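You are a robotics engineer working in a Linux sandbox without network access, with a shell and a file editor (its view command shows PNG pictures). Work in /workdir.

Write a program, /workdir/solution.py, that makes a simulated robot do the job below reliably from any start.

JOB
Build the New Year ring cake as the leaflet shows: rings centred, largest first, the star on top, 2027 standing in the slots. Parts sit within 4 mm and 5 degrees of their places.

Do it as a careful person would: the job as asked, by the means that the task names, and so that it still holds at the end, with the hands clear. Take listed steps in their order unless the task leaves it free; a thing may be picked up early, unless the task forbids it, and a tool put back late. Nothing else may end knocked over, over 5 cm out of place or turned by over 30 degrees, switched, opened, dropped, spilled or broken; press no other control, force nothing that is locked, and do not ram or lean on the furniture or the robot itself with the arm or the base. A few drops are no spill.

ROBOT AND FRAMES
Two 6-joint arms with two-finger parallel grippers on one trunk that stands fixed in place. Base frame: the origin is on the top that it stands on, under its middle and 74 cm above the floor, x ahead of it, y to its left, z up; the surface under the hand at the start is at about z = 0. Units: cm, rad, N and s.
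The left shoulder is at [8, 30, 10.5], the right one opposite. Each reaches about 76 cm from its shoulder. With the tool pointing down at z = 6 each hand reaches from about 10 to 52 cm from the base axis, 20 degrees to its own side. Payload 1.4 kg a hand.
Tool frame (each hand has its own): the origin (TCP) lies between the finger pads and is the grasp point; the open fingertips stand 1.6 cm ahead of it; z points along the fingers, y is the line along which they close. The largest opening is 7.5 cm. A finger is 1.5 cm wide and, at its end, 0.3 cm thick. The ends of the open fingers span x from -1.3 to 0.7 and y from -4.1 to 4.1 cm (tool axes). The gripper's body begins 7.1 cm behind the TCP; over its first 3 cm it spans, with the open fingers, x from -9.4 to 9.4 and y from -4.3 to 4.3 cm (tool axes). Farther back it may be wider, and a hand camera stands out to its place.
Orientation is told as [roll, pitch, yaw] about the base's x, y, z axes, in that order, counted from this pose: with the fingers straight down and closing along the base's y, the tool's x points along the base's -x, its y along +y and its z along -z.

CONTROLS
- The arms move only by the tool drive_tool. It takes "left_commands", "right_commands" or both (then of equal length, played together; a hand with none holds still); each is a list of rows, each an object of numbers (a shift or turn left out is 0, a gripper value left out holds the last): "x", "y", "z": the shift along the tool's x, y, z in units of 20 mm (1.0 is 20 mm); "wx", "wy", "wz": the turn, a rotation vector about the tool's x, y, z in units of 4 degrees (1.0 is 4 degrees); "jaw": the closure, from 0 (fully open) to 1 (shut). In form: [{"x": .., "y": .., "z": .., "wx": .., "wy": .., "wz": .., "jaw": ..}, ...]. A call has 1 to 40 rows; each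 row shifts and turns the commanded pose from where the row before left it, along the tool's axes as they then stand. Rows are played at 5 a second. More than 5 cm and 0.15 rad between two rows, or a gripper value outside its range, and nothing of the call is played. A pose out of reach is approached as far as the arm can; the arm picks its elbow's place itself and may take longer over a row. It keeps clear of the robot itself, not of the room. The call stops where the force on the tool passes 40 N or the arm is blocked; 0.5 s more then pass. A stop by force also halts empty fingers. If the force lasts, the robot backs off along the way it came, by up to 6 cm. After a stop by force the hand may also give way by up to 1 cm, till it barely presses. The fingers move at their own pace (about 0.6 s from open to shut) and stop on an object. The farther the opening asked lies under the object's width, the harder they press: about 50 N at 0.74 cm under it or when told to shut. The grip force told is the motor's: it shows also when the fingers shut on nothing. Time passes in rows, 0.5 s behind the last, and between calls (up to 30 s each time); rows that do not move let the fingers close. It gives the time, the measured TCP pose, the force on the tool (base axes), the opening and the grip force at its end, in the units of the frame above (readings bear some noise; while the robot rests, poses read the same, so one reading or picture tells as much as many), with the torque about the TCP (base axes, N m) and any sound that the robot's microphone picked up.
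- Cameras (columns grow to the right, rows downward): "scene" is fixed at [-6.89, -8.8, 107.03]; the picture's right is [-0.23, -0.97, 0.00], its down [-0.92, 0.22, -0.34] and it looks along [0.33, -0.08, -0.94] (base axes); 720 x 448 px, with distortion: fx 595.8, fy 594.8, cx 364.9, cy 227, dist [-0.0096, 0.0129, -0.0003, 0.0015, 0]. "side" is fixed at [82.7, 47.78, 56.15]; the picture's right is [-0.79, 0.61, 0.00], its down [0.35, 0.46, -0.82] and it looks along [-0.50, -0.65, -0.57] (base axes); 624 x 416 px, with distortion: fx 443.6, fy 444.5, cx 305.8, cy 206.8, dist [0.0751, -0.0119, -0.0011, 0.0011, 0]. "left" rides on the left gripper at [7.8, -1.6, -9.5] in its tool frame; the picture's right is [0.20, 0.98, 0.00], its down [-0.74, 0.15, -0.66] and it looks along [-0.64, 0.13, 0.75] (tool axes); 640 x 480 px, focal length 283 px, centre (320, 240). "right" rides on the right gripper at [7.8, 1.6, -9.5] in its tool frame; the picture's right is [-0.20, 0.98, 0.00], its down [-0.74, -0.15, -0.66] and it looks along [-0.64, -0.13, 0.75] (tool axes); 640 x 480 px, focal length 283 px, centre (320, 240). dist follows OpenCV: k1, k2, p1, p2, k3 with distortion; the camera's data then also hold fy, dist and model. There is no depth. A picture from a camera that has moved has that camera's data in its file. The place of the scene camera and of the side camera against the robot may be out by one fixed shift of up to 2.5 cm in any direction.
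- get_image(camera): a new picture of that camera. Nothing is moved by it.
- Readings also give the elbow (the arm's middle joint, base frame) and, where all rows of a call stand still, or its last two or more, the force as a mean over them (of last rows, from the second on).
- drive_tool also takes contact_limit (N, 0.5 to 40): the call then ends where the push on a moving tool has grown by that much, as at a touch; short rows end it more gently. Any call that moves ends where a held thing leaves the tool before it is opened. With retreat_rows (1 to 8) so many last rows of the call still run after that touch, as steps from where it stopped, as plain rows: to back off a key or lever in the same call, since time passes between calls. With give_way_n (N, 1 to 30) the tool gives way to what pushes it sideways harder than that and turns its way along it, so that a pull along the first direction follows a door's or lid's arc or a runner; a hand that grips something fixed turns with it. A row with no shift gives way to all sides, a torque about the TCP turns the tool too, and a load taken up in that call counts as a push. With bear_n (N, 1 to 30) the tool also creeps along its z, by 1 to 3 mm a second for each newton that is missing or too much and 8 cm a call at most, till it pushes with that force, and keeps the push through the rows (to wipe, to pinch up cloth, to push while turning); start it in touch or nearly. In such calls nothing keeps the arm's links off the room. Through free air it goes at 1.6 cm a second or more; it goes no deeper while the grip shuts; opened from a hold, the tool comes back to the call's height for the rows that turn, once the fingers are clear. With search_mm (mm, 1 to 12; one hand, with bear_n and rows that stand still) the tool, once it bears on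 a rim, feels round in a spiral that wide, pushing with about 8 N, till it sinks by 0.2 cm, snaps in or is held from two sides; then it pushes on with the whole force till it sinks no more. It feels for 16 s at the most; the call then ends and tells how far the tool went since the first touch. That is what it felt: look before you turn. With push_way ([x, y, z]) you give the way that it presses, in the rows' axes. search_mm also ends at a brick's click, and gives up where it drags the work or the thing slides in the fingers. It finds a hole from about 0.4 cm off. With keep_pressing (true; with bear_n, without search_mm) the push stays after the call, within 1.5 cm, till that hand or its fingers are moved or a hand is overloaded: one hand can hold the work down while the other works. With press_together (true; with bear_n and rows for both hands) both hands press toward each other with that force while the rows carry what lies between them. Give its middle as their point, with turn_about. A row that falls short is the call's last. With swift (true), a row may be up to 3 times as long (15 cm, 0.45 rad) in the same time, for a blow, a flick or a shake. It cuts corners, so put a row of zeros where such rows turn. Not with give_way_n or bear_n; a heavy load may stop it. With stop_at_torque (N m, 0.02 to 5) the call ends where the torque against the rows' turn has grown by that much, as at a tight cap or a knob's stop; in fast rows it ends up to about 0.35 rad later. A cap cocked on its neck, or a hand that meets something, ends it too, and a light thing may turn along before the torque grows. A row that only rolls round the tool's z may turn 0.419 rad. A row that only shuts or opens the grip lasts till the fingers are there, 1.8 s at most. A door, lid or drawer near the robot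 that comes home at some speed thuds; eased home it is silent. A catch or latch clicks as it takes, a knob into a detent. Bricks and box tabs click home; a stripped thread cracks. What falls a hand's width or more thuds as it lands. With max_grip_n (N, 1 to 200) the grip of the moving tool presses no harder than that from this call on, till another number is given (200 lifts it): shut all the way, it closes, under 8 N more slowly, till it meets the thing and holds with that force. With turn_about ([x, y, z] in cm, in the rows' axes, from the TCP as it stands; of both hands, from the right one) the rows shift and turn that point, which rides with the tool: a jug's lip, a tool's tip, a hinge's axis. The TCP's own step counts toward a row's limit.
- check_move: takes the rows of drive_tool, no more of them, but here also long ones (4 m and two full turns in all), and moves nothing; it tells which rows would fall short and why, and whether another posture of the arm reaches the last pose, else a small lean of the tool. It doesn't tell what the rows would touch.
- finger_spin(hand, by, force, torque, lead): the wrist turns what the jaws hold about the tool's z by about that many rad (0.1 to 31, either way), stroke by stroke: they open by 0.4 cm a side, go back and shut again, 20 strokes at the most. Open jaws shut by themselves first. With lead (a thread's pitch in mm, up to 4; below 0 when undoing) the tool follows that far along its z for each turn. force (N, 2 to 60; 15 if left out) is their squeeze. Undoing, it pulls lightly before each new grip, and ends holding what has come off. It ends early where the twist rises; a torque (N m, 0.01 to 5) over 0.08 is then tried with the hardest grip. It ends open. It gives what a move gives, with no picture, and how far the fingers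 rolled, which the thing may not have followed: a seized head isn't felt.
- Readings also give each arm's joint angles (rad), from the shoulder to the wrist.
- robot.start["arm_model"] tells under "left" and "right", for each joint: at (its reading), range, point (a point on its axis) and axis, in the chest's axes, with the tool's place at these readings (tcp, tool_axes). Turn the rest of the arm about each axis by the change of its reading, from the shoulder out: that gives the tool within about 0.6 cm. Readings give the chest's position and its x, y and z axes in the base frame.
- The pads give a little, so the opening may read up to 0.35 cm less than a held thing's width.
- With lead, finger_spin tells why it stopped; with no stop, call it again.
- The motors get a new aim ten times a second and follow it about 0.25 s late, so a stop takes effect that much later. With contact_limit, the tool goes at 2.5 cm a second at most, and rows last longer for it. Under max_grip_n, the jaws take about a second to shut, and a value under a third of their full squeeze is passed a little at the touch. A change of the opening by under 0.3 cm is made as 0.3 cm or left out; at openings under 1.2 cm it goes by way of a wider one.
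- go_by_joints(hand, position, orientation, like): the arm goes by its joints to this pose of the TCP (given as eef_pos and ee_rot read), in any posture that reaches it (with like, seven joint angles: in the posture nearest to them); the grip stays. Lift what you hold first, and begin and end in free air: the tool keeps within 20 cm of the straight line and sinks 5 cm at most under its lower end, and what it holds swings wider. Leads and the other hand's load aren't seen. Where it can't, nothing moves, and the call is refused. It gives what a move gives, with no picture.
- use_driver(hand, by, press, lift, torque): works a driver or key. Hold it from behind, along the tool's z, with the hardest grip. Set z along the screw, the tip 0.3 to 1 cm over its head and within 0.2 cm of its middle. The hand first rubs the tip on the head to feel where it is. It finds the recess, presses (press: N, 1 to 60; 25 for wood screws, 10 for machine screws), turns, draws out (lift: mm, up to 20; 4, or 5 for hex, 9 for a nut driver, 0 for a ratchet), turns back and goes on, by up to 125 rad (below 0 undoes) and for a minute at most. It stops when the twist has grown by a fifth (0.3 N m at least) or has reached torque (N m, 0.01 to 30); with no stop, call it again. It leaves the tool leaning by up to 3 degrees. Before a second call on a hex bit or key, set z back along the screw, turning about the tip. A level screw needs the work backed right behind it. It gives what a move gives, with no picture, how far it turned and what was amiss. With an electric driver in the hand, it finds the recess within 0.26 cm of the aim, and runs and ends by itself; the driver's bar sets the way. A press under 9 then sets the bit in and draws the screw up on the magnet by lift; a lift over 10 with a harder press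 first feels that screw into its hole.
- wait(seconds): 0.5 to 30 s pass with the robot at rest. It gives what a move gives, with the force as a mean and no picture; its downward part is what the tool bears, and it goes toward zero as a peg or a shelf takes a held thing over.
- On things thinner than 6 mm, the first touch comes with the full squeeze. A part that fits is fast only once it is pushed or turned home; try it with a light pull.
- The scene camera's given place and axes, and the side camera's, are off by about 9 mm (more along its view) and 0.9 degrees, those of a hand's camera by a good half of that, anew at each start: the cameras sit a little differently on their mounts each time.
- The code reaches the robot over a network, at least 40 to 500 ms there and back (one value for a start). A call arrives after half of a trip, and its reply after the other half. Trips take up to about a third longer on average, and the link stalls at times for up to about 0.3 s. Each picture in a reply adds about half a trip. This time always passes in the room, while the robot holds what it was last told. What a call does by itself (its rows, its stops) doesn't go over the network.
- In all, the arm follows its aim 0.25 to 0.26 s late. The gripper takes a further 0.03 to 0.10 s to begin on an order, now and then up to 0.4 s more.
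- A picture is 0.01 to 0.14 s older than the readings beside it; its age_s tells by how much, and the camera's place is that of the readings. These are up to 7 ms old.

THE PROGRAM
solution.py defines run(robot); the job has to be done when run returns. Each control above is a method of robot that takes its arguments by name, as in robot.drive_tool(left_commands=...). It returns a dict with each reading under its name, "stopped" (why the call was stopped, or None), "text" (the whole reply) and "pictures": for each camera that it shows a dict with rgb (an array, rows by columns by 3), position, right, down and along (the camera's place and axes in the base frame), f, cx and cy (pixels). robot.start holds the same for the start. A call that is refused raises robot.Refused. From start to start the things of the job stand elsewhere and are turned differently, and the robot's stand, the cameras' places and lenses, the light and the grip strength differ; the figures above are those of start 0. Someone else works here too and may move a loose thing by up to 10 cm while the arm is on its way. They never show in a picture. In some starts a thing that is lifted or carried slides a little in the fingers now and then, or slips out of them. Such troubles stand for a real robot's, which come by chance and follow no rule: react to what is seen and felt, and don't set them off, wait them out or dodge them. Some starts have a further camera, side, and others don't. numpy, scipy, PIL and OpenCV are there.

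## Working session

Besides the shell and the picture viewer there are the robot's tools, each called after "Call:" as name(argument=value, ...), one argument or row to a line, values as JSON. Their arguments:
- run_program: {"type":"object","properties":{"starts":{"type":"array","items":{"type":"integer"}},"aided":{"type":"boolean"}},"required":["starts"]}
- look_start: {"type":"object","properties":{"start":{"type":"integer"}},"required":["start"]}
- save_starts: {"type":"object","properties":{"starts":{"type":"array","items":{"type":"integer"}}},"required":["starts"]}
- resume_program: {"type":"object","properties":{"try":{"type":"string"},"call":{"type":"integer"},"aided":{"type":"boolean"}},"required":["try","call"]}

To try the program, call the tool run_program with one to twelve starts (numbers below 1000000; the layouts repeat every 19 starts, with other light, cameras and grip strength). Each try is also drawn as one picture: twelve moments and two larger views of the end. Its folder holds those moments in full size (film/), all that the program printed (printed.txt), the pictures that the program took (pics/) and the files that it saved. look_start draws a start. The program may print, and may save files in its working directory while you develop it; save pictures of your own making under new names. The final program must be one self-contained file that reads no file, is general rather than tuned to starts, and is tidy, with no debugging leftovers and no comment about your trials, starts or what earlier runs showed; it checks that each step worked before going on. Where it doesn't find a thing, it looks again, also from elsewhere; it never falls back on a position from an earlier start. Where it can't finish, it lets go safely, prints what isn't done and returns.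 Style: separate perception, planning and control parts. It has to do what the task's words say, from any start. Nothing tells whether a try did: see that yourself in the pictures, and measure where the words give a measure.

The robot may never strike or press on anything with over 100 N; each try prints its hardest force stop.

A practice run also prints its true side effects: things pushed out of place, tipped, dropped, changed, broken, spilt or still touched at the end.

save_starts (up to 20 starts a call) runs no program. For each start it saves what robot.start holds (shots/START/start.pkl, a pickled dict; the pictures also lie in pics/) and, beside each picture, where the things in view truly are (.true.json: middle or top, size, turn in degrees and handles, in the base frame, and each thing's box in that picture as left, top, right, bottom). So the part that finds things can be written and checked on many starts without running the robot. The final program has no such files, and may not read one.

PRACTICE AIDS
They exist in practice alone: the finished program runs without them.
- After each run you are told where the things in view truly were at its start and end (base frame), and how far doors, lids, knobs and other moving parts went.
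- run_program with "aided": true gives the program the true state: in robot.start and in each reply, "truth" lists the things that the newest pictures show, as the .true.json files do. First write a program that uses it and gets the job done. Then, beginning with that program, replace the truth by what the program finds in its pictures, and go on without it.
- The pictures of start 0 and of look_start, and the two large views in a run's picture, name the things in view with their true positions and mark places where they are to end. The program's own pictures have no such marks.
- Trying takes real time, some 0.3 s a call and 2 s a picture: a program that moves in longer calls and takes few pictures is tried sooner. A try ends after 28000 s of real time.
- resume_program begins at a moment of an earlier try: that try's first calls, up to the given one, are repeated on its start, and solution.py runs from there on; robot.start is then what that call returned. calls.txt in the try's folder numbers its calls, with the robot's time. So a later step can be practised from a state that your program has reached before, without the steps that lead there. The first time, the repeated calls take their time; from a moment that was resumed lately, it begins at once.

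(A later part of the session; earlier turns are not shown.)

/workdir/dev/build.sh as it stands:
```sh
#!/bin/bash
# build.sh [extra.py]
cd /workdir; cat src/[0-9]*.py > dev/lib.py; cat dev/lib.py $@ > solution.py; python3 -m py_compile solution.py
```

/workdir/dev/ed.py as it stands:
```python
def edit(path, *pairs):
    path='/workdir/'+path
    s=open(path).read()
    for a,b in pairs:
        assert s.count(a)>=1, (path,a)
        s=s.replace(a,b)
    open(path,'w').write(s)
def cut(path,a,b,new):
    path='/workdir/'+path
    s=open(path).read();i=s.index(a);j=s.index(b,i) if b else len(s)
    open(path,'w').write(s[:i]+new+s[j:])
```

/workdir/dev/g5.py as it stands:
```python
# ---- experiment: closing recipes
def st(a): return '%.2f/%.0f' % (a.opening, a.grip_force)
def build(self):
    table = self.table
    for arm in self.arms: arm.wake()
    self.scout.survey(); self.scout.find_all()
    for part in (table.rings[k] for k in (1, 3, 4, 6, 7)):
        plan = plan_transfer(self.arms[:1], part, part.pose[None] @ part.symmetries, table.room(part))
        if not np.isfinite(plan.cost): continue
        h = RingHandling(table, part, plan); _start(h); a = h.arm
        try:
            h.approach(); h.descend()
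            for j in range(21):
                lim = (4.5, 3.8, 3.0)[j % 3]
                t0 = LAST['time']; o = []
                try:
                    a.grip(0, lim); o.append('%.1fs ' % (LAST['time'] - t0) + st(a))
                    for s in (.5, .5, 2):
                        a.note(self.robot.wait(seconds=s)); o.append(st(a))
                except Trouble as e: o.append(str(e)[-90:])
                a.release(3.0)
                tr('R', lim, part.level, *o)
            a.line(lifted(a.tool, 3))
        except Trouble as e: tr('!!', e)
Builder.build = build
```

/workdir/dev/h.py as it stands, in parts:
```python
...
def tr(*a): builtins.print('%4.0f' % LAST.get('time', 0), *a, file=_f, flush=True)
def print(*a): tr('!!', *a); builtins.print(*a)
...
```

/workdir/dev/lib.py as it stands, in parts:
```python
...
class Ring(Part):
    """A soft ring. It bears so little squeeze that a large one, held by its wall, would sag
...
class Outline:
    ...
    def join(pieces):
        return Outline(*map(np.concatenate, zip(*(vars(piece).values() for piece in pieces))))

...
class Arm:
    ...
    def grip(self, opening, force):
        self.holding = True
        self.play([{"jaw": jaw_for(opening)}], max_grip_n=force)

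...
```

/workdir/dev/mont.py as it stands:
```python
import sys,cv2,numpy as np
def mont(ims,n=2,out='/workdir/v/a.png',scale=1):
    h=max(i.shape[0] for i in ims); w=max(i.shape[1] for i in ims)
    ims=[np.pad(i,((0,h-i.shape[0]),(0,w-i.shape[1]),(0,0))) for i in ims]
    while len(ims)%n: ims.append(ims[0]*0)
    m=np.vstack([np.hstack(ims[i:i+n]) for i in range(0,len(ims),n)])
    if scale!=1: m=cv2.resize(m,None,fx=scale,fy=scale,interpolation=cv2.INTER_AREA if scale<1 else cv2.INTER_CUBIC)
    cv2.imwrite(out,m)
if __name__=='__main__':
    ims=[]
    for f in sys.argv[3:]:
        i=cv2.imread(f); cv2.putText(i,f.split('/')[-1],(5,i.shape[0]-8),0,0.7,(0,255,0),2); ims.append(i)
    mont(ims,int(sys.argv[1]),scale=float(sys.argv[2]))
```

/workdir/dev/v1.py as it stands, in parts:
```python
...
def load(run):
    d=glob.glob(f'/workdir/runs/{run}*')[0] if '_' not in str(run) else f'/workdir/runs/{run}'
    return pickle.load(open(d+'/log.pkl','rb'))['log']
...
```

```bash
cd /workdir; for s in 9 3; do echo == $s; grep -E ' R |!! ' runs/039_start$s/trace.txt | awk '{l=$0; if ($2=="R"){printf "%s", ($4!=p? "\nL" $4 ": ":""); p=$4; split($5,t,"s"); printf "[%s %s %s>%s>%s] ", $3, t[1], $6, $7, $9} else print "\n" substr($0,1,110)}'; done
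```

```text
== 9

L1: [4.5 2.3 1.27/7>1.22/4>1.07/5] [3.8 2.8 1.22/3>1.22/2>1.20/2] [3.0 2.8 1.22/3>1.20/3>1.20/2] [4.5 2.2 1.25/7>1.17/4>1.14/3] [3.8 2.2 1.25/6>1.22/3>1.07/5] [3.0 2.8 1.22/3>1.20/2>1.20/2] [4.5 2.0 1.27/4>1.22/17>1.12/4] [3.8 2.2 1.25/6>1.20/4>1.17/2] [3.0 2.2 1.27/4>1.25/3>1.12/4] [4.5 2.3 1.22/6>1.17/4>1.01/5] [3.8 2.2 1.25/6>1.20/3>0.81/24] [3.0 2.4 0.96/16>0.78/34>0.78/34] [4.5 2.4 0.96/16>0.78/36>0.78/36] [3.8 2.6 0.88/39>0.91/5>0.91/4] [3.0 2.2 0.99/36>0.78/26>0.78/26] [4.5 2.5 0.96/16>0.78/37>0.78/36] [3.8 2.9 0.83/28>0.78/27>0.78/27] [3.0 2.3 1.12/2>0.91/4>0.91/4] [4.5 2.9 0.94/4>0.91/4>0.91/4] [3.8 3.0 0.83/28>0.81/28>0.81/28] [3.0 2.2 1.14/2>0.96/16>0.96/5] 
L3: [4.5 2.0 1.43/4>1.27/3>1.27/3] [3.8 2.0 1.43/3>1.33/2>1.33/2] [3.0 2.0 1.48/2>1.25/12>1.20/5] [4.5 2.6 1.33/2>1.33/2>1.30/2] [3.8 2.1 1.46/11>1.38/2>1.27/3] [3.0 2.0 1.43/3>1.33/2>1.27/3] [4.5 2.0 1.43/3>1.35/2>1.35/2] [3.8 2.5 1.35/4>1.33/3>1.33/2] [3.0 2.6 1.25/3>1.25/4>1.25/4] [4.5 2.2 1.35/5>1.30/3>1.30/2] [3.8 2.7 1.33/3>1.33/2>1.30/2] [3.0 2.6 1.33/2>1.33/2>1.33/2] [4.5 2.8 1.22/3>1.25/4>1.25/4] [3.8 2.0 1.38/6>1.30/4>1.30/2] [3.0 2.5 1.35/2>1.35/2>1.35/2] [4.5 2.1 1.38/16>1.38/2>1.35/2] [3.8 2.5 1.35/3>1.35/3>1.35/2] [3.0 2.0 1.35/18>1.35/2>1.33/2] [4.5 2.8 1.35/3>1.35/2>1.35/2] [3.8 2.5 1.30/3>1.30/3>1.30/3] [3.0 2.5 1.35/2>1.35/2>1.33/2] 
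L4: [4.5 2.8 1.25/3>1.25/4>1.25/4] [3.8 2.0 1.35/19>1.33/2>1.33/2] [3.0 2.7 1.35/3>1.35/2>1.33/2] [4.5 2.8 1.35/2>1.35/2>1.33/2] [3.8 2.8 1.33/3>1.33/2>1.33/2] [3.0 2.7 1.33/3>1.33/2>1.33/2] [4.5 2.8 1.25/4>1.25/4>1.25/4] [3.8 2.7 1.33/3>1.33/3>1.33/2] [3.0 2.5 1.35/3>1.33/2>1.33/2] [4.5 2.3 1.35/7>1.30/4>1.27/3] [3.8 2.6 1.35/4>1.33/3>1.33/2] [3.0 2.7 1.33/3>1.33/2>1.30/2] [4.5 2.7 1.33/2>1.33/2>1.33/2] [3.8 2.6 1.35/3>1.33/2>1.33/2] [3.0 2.8 1.35/3>1.33/2>1.33/1] [4.5 2.7 1.33/3>1.33/2>1.30/2] [3.8 2.6 1.35/3>1.33/3>1.33/2] [3.0 2.5 1.35/3>1.33/3>1.33/2] [4.5 2.5 1.35/2>1.33/2>1.33/2] [3.8 2.0 1.38/7>1.30/4>1.30/3] [3.0 2.5 1.35/3>1.33/3>1.33/2] 
L6: [4.5 2.1 1.46/1>1.43/3>1.43/2] [3.8 1.9 1.56/2>1.43/2>1.43/2] [3.0 2.0 1.51/4>1.48/2>1.38/3] [4.5 2.0 1.48/5>1.43/3>1.35/4] [3.8 2.0 1.56/2>1.43/3>1.43/2] [3.0 2.1 1.51/5>1.48/2>1.38/3] [4.5 2.1 1.48/6>1.43/3>1.35/4] [3.8 2.0 1.51/3>1.40/13>1.38/2] [3.0 2.0 1.48/5>1.43/3>1.43/2] [4.5 2.0 1.51/4>1.46/5>1.40/2] [3.8 1.8 1.56/2>1.40/2>1.40/3] [3.0 2.0 1.48/4>1.46/3>1.43/2] [4.5 2.0 1.51/3>1.35/3>1.35/4] [3.8 1.9 1.53/3>1.43/2>1.43/2] [3.0 2.0 1.56/2>1.38/2>1.38/3] [4.5 2.0 1.48/5>1.35/16>1.35/4] [3.8 2.0 1.51/4>1.40/3>1.40/2] [3.0 2.1 1.48/4>1.46/2>1.35/3] [4.5 2.0 1.48/6>1.43/3>1.30/4] [3.8 2.2 1.51/4>1.40/18>1.35/4] [3.0 2.4 1.51/3>1.48/2>1.35/4] 
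 935 !! the right arm cannot reach

 943 !! Not in place: the 16.0 cm ring, the 14.8 cm ring, the 13.6 cm ring, the 12.4 cm ring, the 11.2 cm ring
== 3

L1: [4.5 1.8 1.51/3>1.39/14>1.33/2] [3.8 2.3 1.42/3>1.40/2>1.40/2] [3.0 2.3 1.40/3>1.40/2>1.39/2] [4.5 1.8 1.48/4>1.42/19>1.39/2] [3.8 1.7 1.40/3>1.40/2>1.39/2] [3.0 1.8 1.48/4>1.44/3>1.37/2] [4.5 1.8 1.46/5>1.42/3>1.33/3] [3.8 1.8 1.49/3>1.37/20>1.31/2] [3.0 1.7 1.49/4>1.46/2>1.30/4] [4.5 1.8 1.48/5>1.44/2>1.37/2] [3.8 1.8 1.46/5>1.42/3>1.33/2] [3.0 1.8 1.49/3>1.48/2>1.39/2] [4.5 1.8 1.48/4>1.44/2>1.37/2] [3.8 2.3 1.40/4>1.39/2>1.39/2] [3.0 1.8 1.48/4>1.42/3>1.35/2] [4.5 1.8 1.49/3>1.42/2>1.24/2] [3.8 1.8 1.48/6>1.42/3>1.35/2] [3.0 2.5 1.40/3>1.40/2>1.33/3] [4.5 1.7 1.49/3>1.42/3>1.33/3] [3.8 1.8 1.49/3>1.40/2>1.39/2] [3.0 1.7 1.48/4>1.44/2>1.37/2] 
L3: [4.5 1.8 1.42/4>1.30/4>1.28/3] [3.8 1.8 1.42/2>1.33/2>1.33/2] [3.0 2.3 1.33/4>1.31/3>1.31/2] [4.5 2.3 1.28/3>1.26/4>1.26/3] [3.8 1.8 1.42/4>1.31/2>1.31/2] [3.0 1.8 1.46/2>1.33/3>1.31/2] [4.5 2.6 1.28/3>1.28/3>1.26/3] [3.8 1.8 1.42/3>1.31/16>1.10/5] [3.0 2.6 1.19/3>1.19/3>1.19/3] [4.5 2.5 1.24/3>1.24/2>1.24/2] [3.8 2.5 1.21/3>1.21/3>1.21/3] [3.0 2.0 1.30/5>1.26/3>1.24/2] [4.5 1.8 1.33/4>1.30/3>1.15/4] [3.8 1.9 1.26/5>1.22/3>1.21/2] [3.0 2.0 1.30/4>1.26/2>1.10/4] [4.5 1.8 1.28/5>1.24/3>1.12/4] [3.8 2.0 1.28/4>1.24/3>1.13/4] [3.0 1.9 1.28/4>1.24/2>1.10/4] [4.5 2.0 1.26/5>1.21/15>1.06/5] [3.8 1.8 1.24/6>1.21/3>1.03/4] [3.0 2.0 1.26/3>1.15/2>1.15/3] 
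L4: [4.5 1.7 1.53/4>1.46/19>1.37/3] [3.8 1.7 1.55/3>1.44/17>1.42/2] [3.0 1.6 1.57/2>1.48/2>1.48/2] [4.5 1.6 1.55/4>1.49/4>1.46/1] [3.8 1.8 1.53/4>1.49/2>1.42/2] [3.0 1.8 1.51/5>1.48/2>1.35/4] [4.5 1.8 1.53/4>1.42/16>1.37/3] [3.8 2.3 1.46/2>1.44/2>1.44/2] [3.0 1.8 1.51/4>1.48/2>1.39/2] [4.5 1.7 1.49/6>1.46/3>1.37/3] [3.8 1.8 1.53/3>1.42/1>1.44/2] [3.0 1.8 1.51/4>1.48/2>1.40/2] [4.5 1.8 1.49/5>1.46/3>1.39/3] [3.8 1.8 1.55/3>1.46/17>1.44/1] [3.0 1.8 1.53/4>1.49/2>1.39/2] [4.5 1.7 1.51/6>1.46/3>1.37/3] [3.8 1.8 1.55/4>1.42/2>1.42/2] [3.0 1.7 1.58/2>1.53/2>1.39/3] [4.5 1.7 1.49/6>1.44/3>1.33/4] [3.8 1.8 1.51/5>1.48/2>1.37/3] [3.0 2.3 1.46/2>1.44/2>1.44/2] 
L6: [4.5 2.0 1.51/4>1.39/2>1.40/2] [3.8 1.8 1.48/4>1.37/2>1.37/2] [3.0 1.8 1.46/5>1.40/2>1.40/2] [4.5 1.8 1.48/4>1.31/3>1.31/4] [3.8 2.0 1.49/3>1.37/2>1.39/2] [3.0 1.7 1.51/2>1.37/3>1.37/2] [4.5 1.8 1.46/5>1.33/16>1.30/5] [3.8 1.8 1.48/4>1.37/17>1.31/4] [3.0 1.8 1.48/4>1.44/2>1.31/3] [4.5 2.2 1.48/3>1.31/3>1.33/3] [3.8 1.6 1.46/15>1.46/2>1.44/1] [3.0 1.8 1.49/3>1.39/16>1.33/3] [4.5 1.8 1.49/4>1.35/3>1.33/3] [3.8 2.3 1.33/3>1.35/3>1.35/3] [3.0 1.8 1.51/3>1.37/15>1.39/3] [4.5 2.5 1.24/21>1.22/5>1.22/5] [3.8 1.8 1.48/2>1.35/3>1.33/2] [3.0 1.8 1.48/2>1.42/3>1.28/4] [4.5 1.8 1.44/3>1.35/2>1.30/3] [3.8 1.8 1.46/3>1.31/4>1.31/3] [3.0 1.8 1.46/3>1.35/13>1.31/2] 
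L7: [4.5 w 1>(right>the] [3.8 2.4 0.00/10>0.00/9>0.00/10] [3.0 2.3 0.00/8>0.00/8>0.00/8] [4.5 2.3 0.00/10>0.00/10>0.00/10] [3.8 2.3 0.00/10>0.00/10>0.00/10] [3.0 2.4 0.00/10>0.00/10>0.00/10] [4.5 2.4 0.00/10>0.00/10>0.00/10] [3.8 2.6 0.00/10>0.00/10>0.00/10] [3.0 2.4 0.00/10>0.00/10>0.00/10] [4.5 2.4 0.00/10>0.00/10>0.00/10] [3.8 2.4 0.00/0>0.00/0>0.00/0] [3.0 2.4 0.00/10>0.00/10>0.00/10] [4.5 2.4 0.07/0>0.07/0>0.07/0] [3.8 2.4 0.00/13>0.00/13>0.00/13] [3.0 2.4 0.00/11>0.00/10>0.00/10] [4.5 2.4 0.00/10>0.00/10>0.00/10] [3.8 2.2 0.00/0>0.00/0>0.00/0] [3.0 2.4 0.00/10>0.00/10>0.00/10] [4.5 2.4 0.00/10>0.00/10>0.00/10] [3.8 2.4 0.00/10>0.00/10>0.00/10] [3.0 2.4 0.00/10>0.00/10>0.00/10] 
1000 !! Not in place: the 16.0 cm ring, the 14.8 cm ring, the 13.6 cm ring, the 12.4 cm ring, the 11.2 cm ring
```

```bash
cd /workdir; grep -A5 'the 7.6 cm ring right' runs/039_start3/trace.txt | cut -c1-150;  grep -A4 'the 7.6 cm ring right' runs/039_start9/trace.txt | cut -c1-150; python3 - <<'E'
import sys; sys.path.insert(0,'dev')
from ed import *
edit('dev/g5.py',('(1, 3, 4, 6, 7)','(1, 3, 6)'),('range(21)','range(24)'),('lim = (4.5, 3.8, 3.0)[j % 3]','order, lim = [(o, l) for o in (1.25, 1.15, 1.05) for l in (3.5, 7.5)][j % 6]'),('a.grip(0, lim)','a.grip(order, lim)'),("tr('R', lim,","tr('R', '%s,%s' % (order, lim),"))
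E
dev/build.sh dev/h.py dev/g5.py
```

```text
 809 the 7.6 cm ring right cost 1.5 width 1.5 pitch -0.1 [ 45.76 -57.94   0.4 ] -> [ 45.76 -57.94   0.4 ]
 816     #24 rest 1.5  0.94/144 step [ 0.16 -0.65 -0.08]  
 819     #25 rest 0.4  0.91/136 step [0.09 0.01 0.15]  
 824     lowered to 0.66 [-7.4  5.7 -3.3]
 828 R 4.5 7 w 1 (right hand): the held thing left the tool; the commanded pose is now the measured one
 836 R 3.8 7 2.4s 0.00/10 0.00/9 0.00/10 0.00/10
 929 the 7.6 cm ring right cost 2.6 width 1.5 pitch -0.3 [ 53.05 -57.22   0.4 ] -> [ 53.05 -57.22   0.4 ]
 935     #22 rest 1.5  0.88/142 step [ 2.05 -1.12 -0.23]  
 935 !! the right arm cannot reach
 943 !! Not in place: the 16.0 cm ring, the 14.8 cm ring, the 13.6 cm ring, the 12.4 cm ring, the 11.2 cm ring, the 10.0 cm ring, the 8.8 cm ring, the
 943 cpu 44
```

Call:
run_program(
  starts=[9],
  aided=true,
)

```text
start 9: the program ran to its end; ended at 793 s after 422 calls; force stops 0; side effects: rc ring1 broken; rc ring3 broken; picture: runs/040_start9/film.png
truly, at the start (base frame, cm): slate cake board middle [42.9, -21.2, 1.0], turned -93.0 degrees; almond ring middle [29.4, 13.5, 1.1], turned -91.0 degrees; almond ring middle [52.7, -56.5, 1.1], turned -83.0 degrees; almond ring middle [45.6, 1.8, 1.1], turned -91.0 degrees; almond ring middle [37.8, -45.9, 1.1], turned -83.0 degrees; almond ring middle [34.2, -61.1, 1.1], turned -83.0 degrees; almond ring middle [48.7, 16.6, 1.1], turned -91.0 degrees; almond ring middle [29.4, 13.5, 1.1], turned -91.0 degrees; almond ring middle [52.7, -56.5, 1.1], turned -83.0 degrees; almond ring middle [45.6, 1.8, 1.1], turned -91.0 degrees; almond ring middle [37.8, -45.9, 1.1], turned -83.0 degrees; chocolate star topper middle [25.5, -1.4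, 3.9], turned -91.0 degrees; chocolate figure two middle [22.2, -19.1, 3.7], turned -104.0 degrees; chocolate figure zero middle [19.3, -30.8, 3.7], turned -104.0 degrees; chocolate figure two middle [20.7, -24.9, 3.7], turned -104.0 degrees; chocolate figure seven middle [23.6, -13.3, 3.7], turned -104.0 degrees
truly, at the end (base frame, cm): slate cake board middle [42.9, -21.2, 1.0], turned -93.0 degrees; almond ring middle [29.4, 13.5, 1.1], turned -91.0 degrees; almond ring middle [53.2, -56.8, 1.1], turned -79.0 degrees; almond ring middle [45.6, 1.8, 1.1], turned -91.0 degrees; almond ring middle [37.8, -46.1, 1.2], turned -80.0 degrees; almond ring middle [33.8, -61.3, 1.1], turned -83.0 degrees; almond ring middle [48.7, 16.6, 1.1], turned -91.0 degrees; almond ring middle [29.3, 13.7, 1.1], turned -90.0 degrees; almond ring middle [54.4, -56.5, 1.1], turned -85.0 degrees; almond ring middle [45.6, 1.8, 1.1], turned -91.0 degrees; almond ring middle [38.8, -46.0, 1.1], turned -91.0 degrees; chocolate star topper middle [25.5, -1.4, 3.9], turned -91.0 degrees; chocolate figure two middle [22.2, -19.1, 3.7], turned -104.0 degrees; chocolate figure zero middle [19.3, -30.8, 3.7], turned -104.0 degrees; chocolate figure two middle [20.7, -24.9, 3.7], turned -104.0 degrees; chocolate figure seven middle [23.6, -13.3, 3.7], turned -104.0 degrees
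Not in place: the 16.0 cm ring, the 14.8 cm ring, the 13.6 cm ring, the 12.4 cm ring, the 11.2 cm ring, the 10.0 cm ring, the 8.8 cm ring, the 7.6 cm ring, the 6.4 cm ring, the 5.2 cm ring, the star, a figure 2, a figure 0, a figure 2, a figure 7.
```

```bash
cd /workdir; grep -E ' R ' runs/040_start9/trace.txt | sort -k4,4 -k3,3 -s | awk '{k=$4 " " $3; printf "%s", (k!=p? "\nL" k ": ":""); p=k; split($5,t,"s"); printf "[%s %s>%s>%s] ", t[1], $6, $7, $9}'; grep -E '!!|MOVED' runs/040_start9/trace.txt | cut -c1-110 | head
```

```text
L1 1.05,3.5: [2.1 1.20/2>0.91/37>0.78/51] [w 1>(right>the] [2.0 1.01/43>1.09/1>1.09/1] [2.0 0.99/43>1.09/0>1.09/1] 
L1 1.05,7.5: [2.8 1.17/0>1.17/0>1.09/2] [2.0 1.04/45>1.07/0>1.09/2] [w 1>(right>the] [2.0 1.04/41>1.09/1>1.09/1] 
L1 1.15,3.5: [1.8 1.22/0>1.22/0>1.22/0] [2.0 1.17/0>1.17/0>1.17/0] [2.0 1.12/2>1.12/1>1.09/1] [2.0 1.20/0>1.20/0>1.20/0] 
L1 1.15,7.5: [1.7 1.25/0>1.20/2>1.17/1] [1.8 1.20/0>1.20/0>1.20/0] [2.1 1.20/0>1.20/0>1.20/0] [2.0 1.12/1>1.12/1>1.12/1] 
L1 1.25,3.5: [2.2 1.17/51>1.30/0>1.30/0] [1.8 1.20/0>1.20/0>1.20/0] [2.0 1.12/2>1.09/1>1.09/1] [2.1 1.12/2>1.12/1>1.09/0] 
L1 1.25,7.5: [1.8 1.20/2>1.20/1>1.20/1] [2.0 1.38/0>1.38/0>1.38/0] [2.0 1.38/0>1.38/0>1.38/0] [1.9 1.20/0>1.20/0>1.20/0] 
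L3 1.05,3.5: [2.0 1.14/4>1.09/2>1.09/1] [2.0 1.07/34>1.04/2>1.04/2] [2.1 1.17/0>1.17/0>1.09/1] [2.0 0.99/44>1.04/1>1.04/1] 
L3 1.05,7.5: [2.1 1.07/17>1.09/1>1.09/1] [2.0 1.25/0>1.22/0>1.07/1] [2.1 1.01/44>1.09/1>1.07/1] [2.0 1.09/2>1.09/2>1.07/1] 
L3 1.15,3.5: [2.0 1.17/2>1.14/1>1.14/1] [1.8 1.22/0>1.22/0>1.22/0] [2.0 1.17/1>1.17/1>1.17/0] [2.0 1.12/2>1.12/1>1.09/0] 
L3 1.15,7.5: [2.0 1.17/2>1.17/1>1.14/0] [1.8 1.25/0>1.53/0>1.12/1] [2.0 1.17/0>1.17/0>1.17/1] [2.0 1.12/1>1.12/1>1.12/1] 
L3 1.25,3.5: [2.0 1.46/4>1.38/18>1.51/0] [1.8 1.20/0>1.20/0>1.20/0] [1.8 1.17/0>1.17/0>1.17/0] [2.1 1.12/3>1.09/1>1.09/1] 
L3 1.25,7.5: [2.0 1.43/0>1.43/0>1.43/0] [2.1 1.38/0>1.38/0>1.38/0] [2.0 1.17/0>1.17/0>1.17/0] [1.8 1.20/0>1.20/0>1.20/0] 
L6 1.05,3.5: [2.0 1.48/5>1.43/3>1.40/2] [1.8 1.56/3>1.40/4>1.38/3] [2.0 1.51/4>1.43/18>1.38/2] [2.0 1.51/4>1.38/2>1.35/3] 
L6 1.05,7.5: [2.0 1.51/5>1.38/4>1.35/4] [2.0 1.48/6>1.43/4>1.35/4] [2.0 1.48/5>1.35/4>1.35/3] [1.9 1.46/18>1.38/4>1.33/4] 
L6 1.15,3.5: [2.6 1.40/3>1.40/3>1.40/2] [2.6 1.40/4>1.40/2>1.40/3] [2.5 1.43/2>1.40/2>1.40/2] [2.0 1.51/3>1.38/2>1.38/3] 
L6 1.15,7.5: [2.0 1.48/6>1.38/4>1.38/3] [2.0 1.48/5>1.38/4>1.35/4] [2.4 1.40/2>1.35/4>1.33/4] [2.0 1.48/4>1.38/4>1.35/4] 
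L6 1.25,3.5: [2.2 1.48/5>1.43/2>1.43/3] [2.7 1.43/3>1.40/3>1.40/3] [1.8 1.51/4>1.40/16>1.35/3] [2.5 1.38/4>1.35/3>1.35/3] 
L6 1.25,7.5: [2.0 1.51/5>1.38/3>1.35/3] [2.0 1.51/5>1.38/4>1.35/4] [2.0 1.46/5>1.35/4>1.35/3] [2.0 1.46/5>1.40/3>1.33/4]  140    ** MOVED almond ring7.6 [52.8, -56.5, 1.1] -83.0 -> [53.9, -55.6, 1.1] -85.0 tilt 0
 146    ** MOVED almond ring7.6 [53.9, -55.6, 1.1] -85.0 -> [53.6, -55.9, 1.1] -86.0 tilt 0
 174    ** MOVED almond ring7.6 [53.6, -55.9, 1.1] -86.0 -> [54.2, -55.5, 1.1] -87.0 tilt 0
 176    ** MOVED almond ring7.6 [54.2, -55.5, 1.1] -87.0 -> [54.6, -55.1, 1.1] -89.0 tilt 0
 179    ** MOVED almond ring7.6 [54.6, -55.1, 1.1] -89.0 -> [54.9, -55.6, 1.1] -87.0 tilt 0
 180    ** MOVED almond ring7.6 [54.9, -55.6, 1.1] -87.0 -> [54.4, -56.3, 1.1] -85.0 tilt 0
 226    ** MOVED almond ring7.6 [54.4, -56.3, 1.1] -85.0 -> [55.1, -55.7, 1.1] -86.0 tilt 0
 227    ** MOVED almond ring7.6 [55.1, -55.7, 1.1] -86.0 -> [54.6, -56.3, 1.1] -86.0 tilt 0
 230    ** MOVED almond ring7.6 [54.5, -56.3, 1.1] -85.0 -> [55.0, -55.8, 1.1] -86.0 tilt 0
 236    ** MOVED almond ring7.6 [55.0, -55.8, 1.1] -86.0 -> [54.5, -56.4, 1.1] -86.0 tilt 0
```

```bash
cd /workdir/dev; cat > k2.py <<'E'
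from v1 import *
import os
R=[]
for d in sorted(glob.glob('/workdir/runs/03[17]_*/log.pkl')+glob.glob('/workdir/runs/02[456]_*/log.pkl')):
    run=d.split('/')[-2];L=load(run)
    for i,e in enumerate(L):
        if 'held' in e and 'held' not in L[i-1] and e['part']<8 and e['truth']:
            r=Ring(e['part']);t=e['truth'].get('almond ring%.1f'%(2*r.radius))
            if not t or t['centre'][2]>2: continue
            tool=e['tool'];pinch=tool@e['planned'];az=np.degrees(np.arctan2(-pinch[1,1],-pinch[0,1]))-t['yaw']
            nxt=L[i+1]['opening'] if 'held' in L[i+1] else 0
            R.append((int(run[:3]),int(run.split('start')[1]),e['part'],e['opening'],nxt,e['after'][2],e['after'][6],az%360,np.arctan2(tool[2,0],-tool[2,2]),e['after'][5],e['after'][3],e['after'][0]))
R=np.array(R);pickle.dump(R,open('k2.pkl','wb'))
for run in sorted(set(map(tuple,R[:,:2]))):
    S=R[(R[:,:2]==run).all(1)];print('%d_%d'%run,' '.join('L%d:%.2f/z%.1f/a%d'%(s[2],s[3],s[5],s[7]) for s in S))
S=R[R[:,3]>1.05];S[:,3]-=[np.median(S[(S[:,:2]==s[:2]).all(1),3]) for s in S]
print(len(S),'corr z,pitch,level',[np.corrcoef(S[:,3],S[:,k])[0,1].round(2) for k in (5,8,2,9,10,11)])
for n in range(6,41):
    a=np.radians(S[:,7])*n;c=abs((S[:,3]*np.exp(1j*a)).mean())/S[:,3].std()
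    if c>.2: print(n,round(c,2),end='; ')
for nm,w in (('waves',26-2*S[:,2]),('2w',52-4*S[:,2]),('w/2',13-S[:,2])):
    print(nm,round(abs((S[:,3]*np.exp(1j*np.radians(S[:,7])*w)).mean())/S[:,3].std(),2))
E
python3 k2.py
```

```text
24_0 L0:1.38/z0.1/a225 L1:1.33/z-0.2/a89 L2:1.22/z0.0/a56 L3:1.27/z0.1/a104 L4:1.36/z-0.0/a89 L5:1.33/z-0.1/a16 L5:1.36/z-0.1/a22
25_1 L0:1.36/z0.0/a223 L1:1.16/z0.2/a348 L2:1.24/z0.2/a191 L3:1.34/z0.2/a358
25_3 L0:1.39/z0.2/a224 L1:1.31/z-0.0/a119 L2:1.30/z0.2/a45 L3:1.19/z-0.1/a103 L4:1.35/z0.0/a92
25_6 L0:1.20/z0.1/a191 L1:1.18/z0.1/a349 L2:1.34/z0.1/a91 L3:1.33/z0.0/a119 L4:1.22/z0.1/a102 L5:1.34/z0.1/a223 L6:1.46/z0.1/a238 L7:1.30/z0.0/a162
26_1 L0:1.36/z0.1/a225 L1:1.00/z0.0/a349
26_2 L0:1.29/z-0.1/a90 L1:1.14/z-0.2/a146 L2:1.25/z0.0/a32 L3:1.25/z0.1/a29 L4:1.25/z-0.0/a166 L5:1.29/z0.0/a14 L6:1.41/z0.1/a178 L7:1.39/z0.1/a358 L7:1.27/z0.0/a350
26_7 L0:1.35/z0.2/a222 L1:1.26/z0.0/a134 L1:1.11/z-0.2/a347 L2:1.20/z0.1/a213 L3:1.35/z-0.1/a130 L4:1.26/z-0.0/a120 L5:1.14/z-0.6/a14 L5:1.35/z-0.0/a18 L6:1.38/z0.1/a238 L7:1.38/z0.1/a178
26_9 L0:1.35/z0.1/a225 L1:1.27/z-0.6/a134 L1:1.35/z0.0/a133 L2:1.25/z-0.0/a209 L3:1.25/z-0.0/a121 L4:1.20/z-0.1/a101 L5:1.35/z0.0/a63 L6:1.35/z-0.0/a238 L7:1.35/z-0.1/a176 L7:1.30/z-0.1/a161
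31_7 L0:1.20/z0.1/a213 L1:1.26/z-0.6/a343 L2:1.26/z0.1/a193 L3:1.38/z0.0/a117 L4:1.23/z0.2/a347 L5:1.26/z0.1/a32 L5:1.20/z-0.3/a33 L6:1.17/z0.1/a256 L7:1.26/z0.0/a178
31_9 L0:1.38/z-0.1/a223 L0:1.22/z0.1/a80 L1:1.27/z0.1/a126 L2:1.25/z0.1/a190 L3:1.43/z0.2/a113 L4:1.40/z0.1/a68 L5:1.38/z0.0/a17 L5:1.35/z0.1/a18 L6:1.33/z0.1/a25 L7:1.30/z-0.1/a185
37_9 L0:1.38/z0.2/a224 L1:1.25/z0.1/a124 L2:1.22/z-0.0/a191 L3:1.38/z0.2/a112 L4:1.43/z0.1/a65 L5:1.35/z0.0/a16 L5:1.35/z0.0/a18
37_110 L0:1.29/z0.0/a190 L1:1.33/z0.2/a2 L2:1.22/z0.1/a167 L3:1.37/z0.2/a3 L4:1.41/z0.1/a43 L5:1.29/z-0.4/a229 L6:1.41/z0.0/a240 L7:1.29/z0.1/a317
37_113 L0:1.35/z0.1/a92 L1:1.19/z0.0/a349 L2:1.19/z0.0/a192 L3:1.29/z0.2/a33 L4:1.25/z-0.0/a348 L5:1.25/z0.1/a11 L5:1.19/z-0.5/a14 L6:1.35/z0.0/a236 L7:1.35/z0.1/a176
97 corr z,pitch,level [np.float64(0.27), np.float64(0.19), np.float64(0.28), np.float64(0.08), np.float64(-0.05), np.float64(0.17)]
12 0.26; 16 0.5; 17 0.26; 18 0.22; waves 0.12
2w 0.1
w/2 0.15
```

```bash
cd /workdir; ls; wc -l src/*; ls dev; cat dev/build.sh; ls runs 2>/dev/null | tail -20
```

```text
__pycache__
dev
pics
runs
shots
solution.py
src
start0
v
   128 src/10_geometry.py
   168 src/20_arm_model.py
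   218 src/30_parts.py
   304 src/40_view.py
   131 src/42_board.py
   100 src/44_ring.py
   141 src/46_solid.py
   237 src/48_parts_seen.py
   375 src/60_plan.py
   199 src/70_arm.py
   294 src/75_handling.py
   279 src/80_builder.py
  2574 total
a1.py
a10.py
a2.py
a3.py
a4.py
a5.py
a6.py
a7.py
a8.py
a9.py
arm0.py
b1.py
b10.py
b11.py
b12.py
b13.py
b14.py
b15.py
b16.py
b17.py
b18.py
b2.py
b3.py
b4.py
b5.py
b6.py
b7.py
b8.py
b9.py
build.sh
c1.py
c2.py
c3.py
c4.py
cal1.pkl
crop.py
ed.py
exp1.py
exp2.py
exp3.py
exp4.py
finger.pkl
g1.py
g2.py
g3.py
g4.py
g5.py
h.py
h_truth.py
k1.py
k2.pkl
k2.py
kin.py
lib.py
mont.py
r1.py
r2.py
r3.py
r4.py
r5.py
r6.py
s1.py
s16.pkl
s2.py
s3.py
s4.py
s5.py
show.py
sol_031.py
sum.sh
t1.py
t10.py
t11.py
t12.py
t13.py
t14.py
t2.py
t3.py
t4.py
t5.py
t6.py
t7.py
t8.py
t9.py
t_common.py
trace.txt
v1.py
vis0.py
w1.py
w2.py
w3.py
w4.py
w5.py
w6.py
w7.py
#!/bin/bash
# build.sh [extra.py]
cd /workdir; cat src/[0-9]*.py > dev/lib.py; cat dev/lib.py $@ > solution.py; python3 -m py_compile solution.py
029_start15
029_start8
030_start12
030_start15
031_start110
031_start113
031_start7
031_start9
032_start113
033_start113
034_start113
035_start9
036_start9
037_start110
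037_start113
037_start9
038_start9
039_start3
039_start9
040_start9
```

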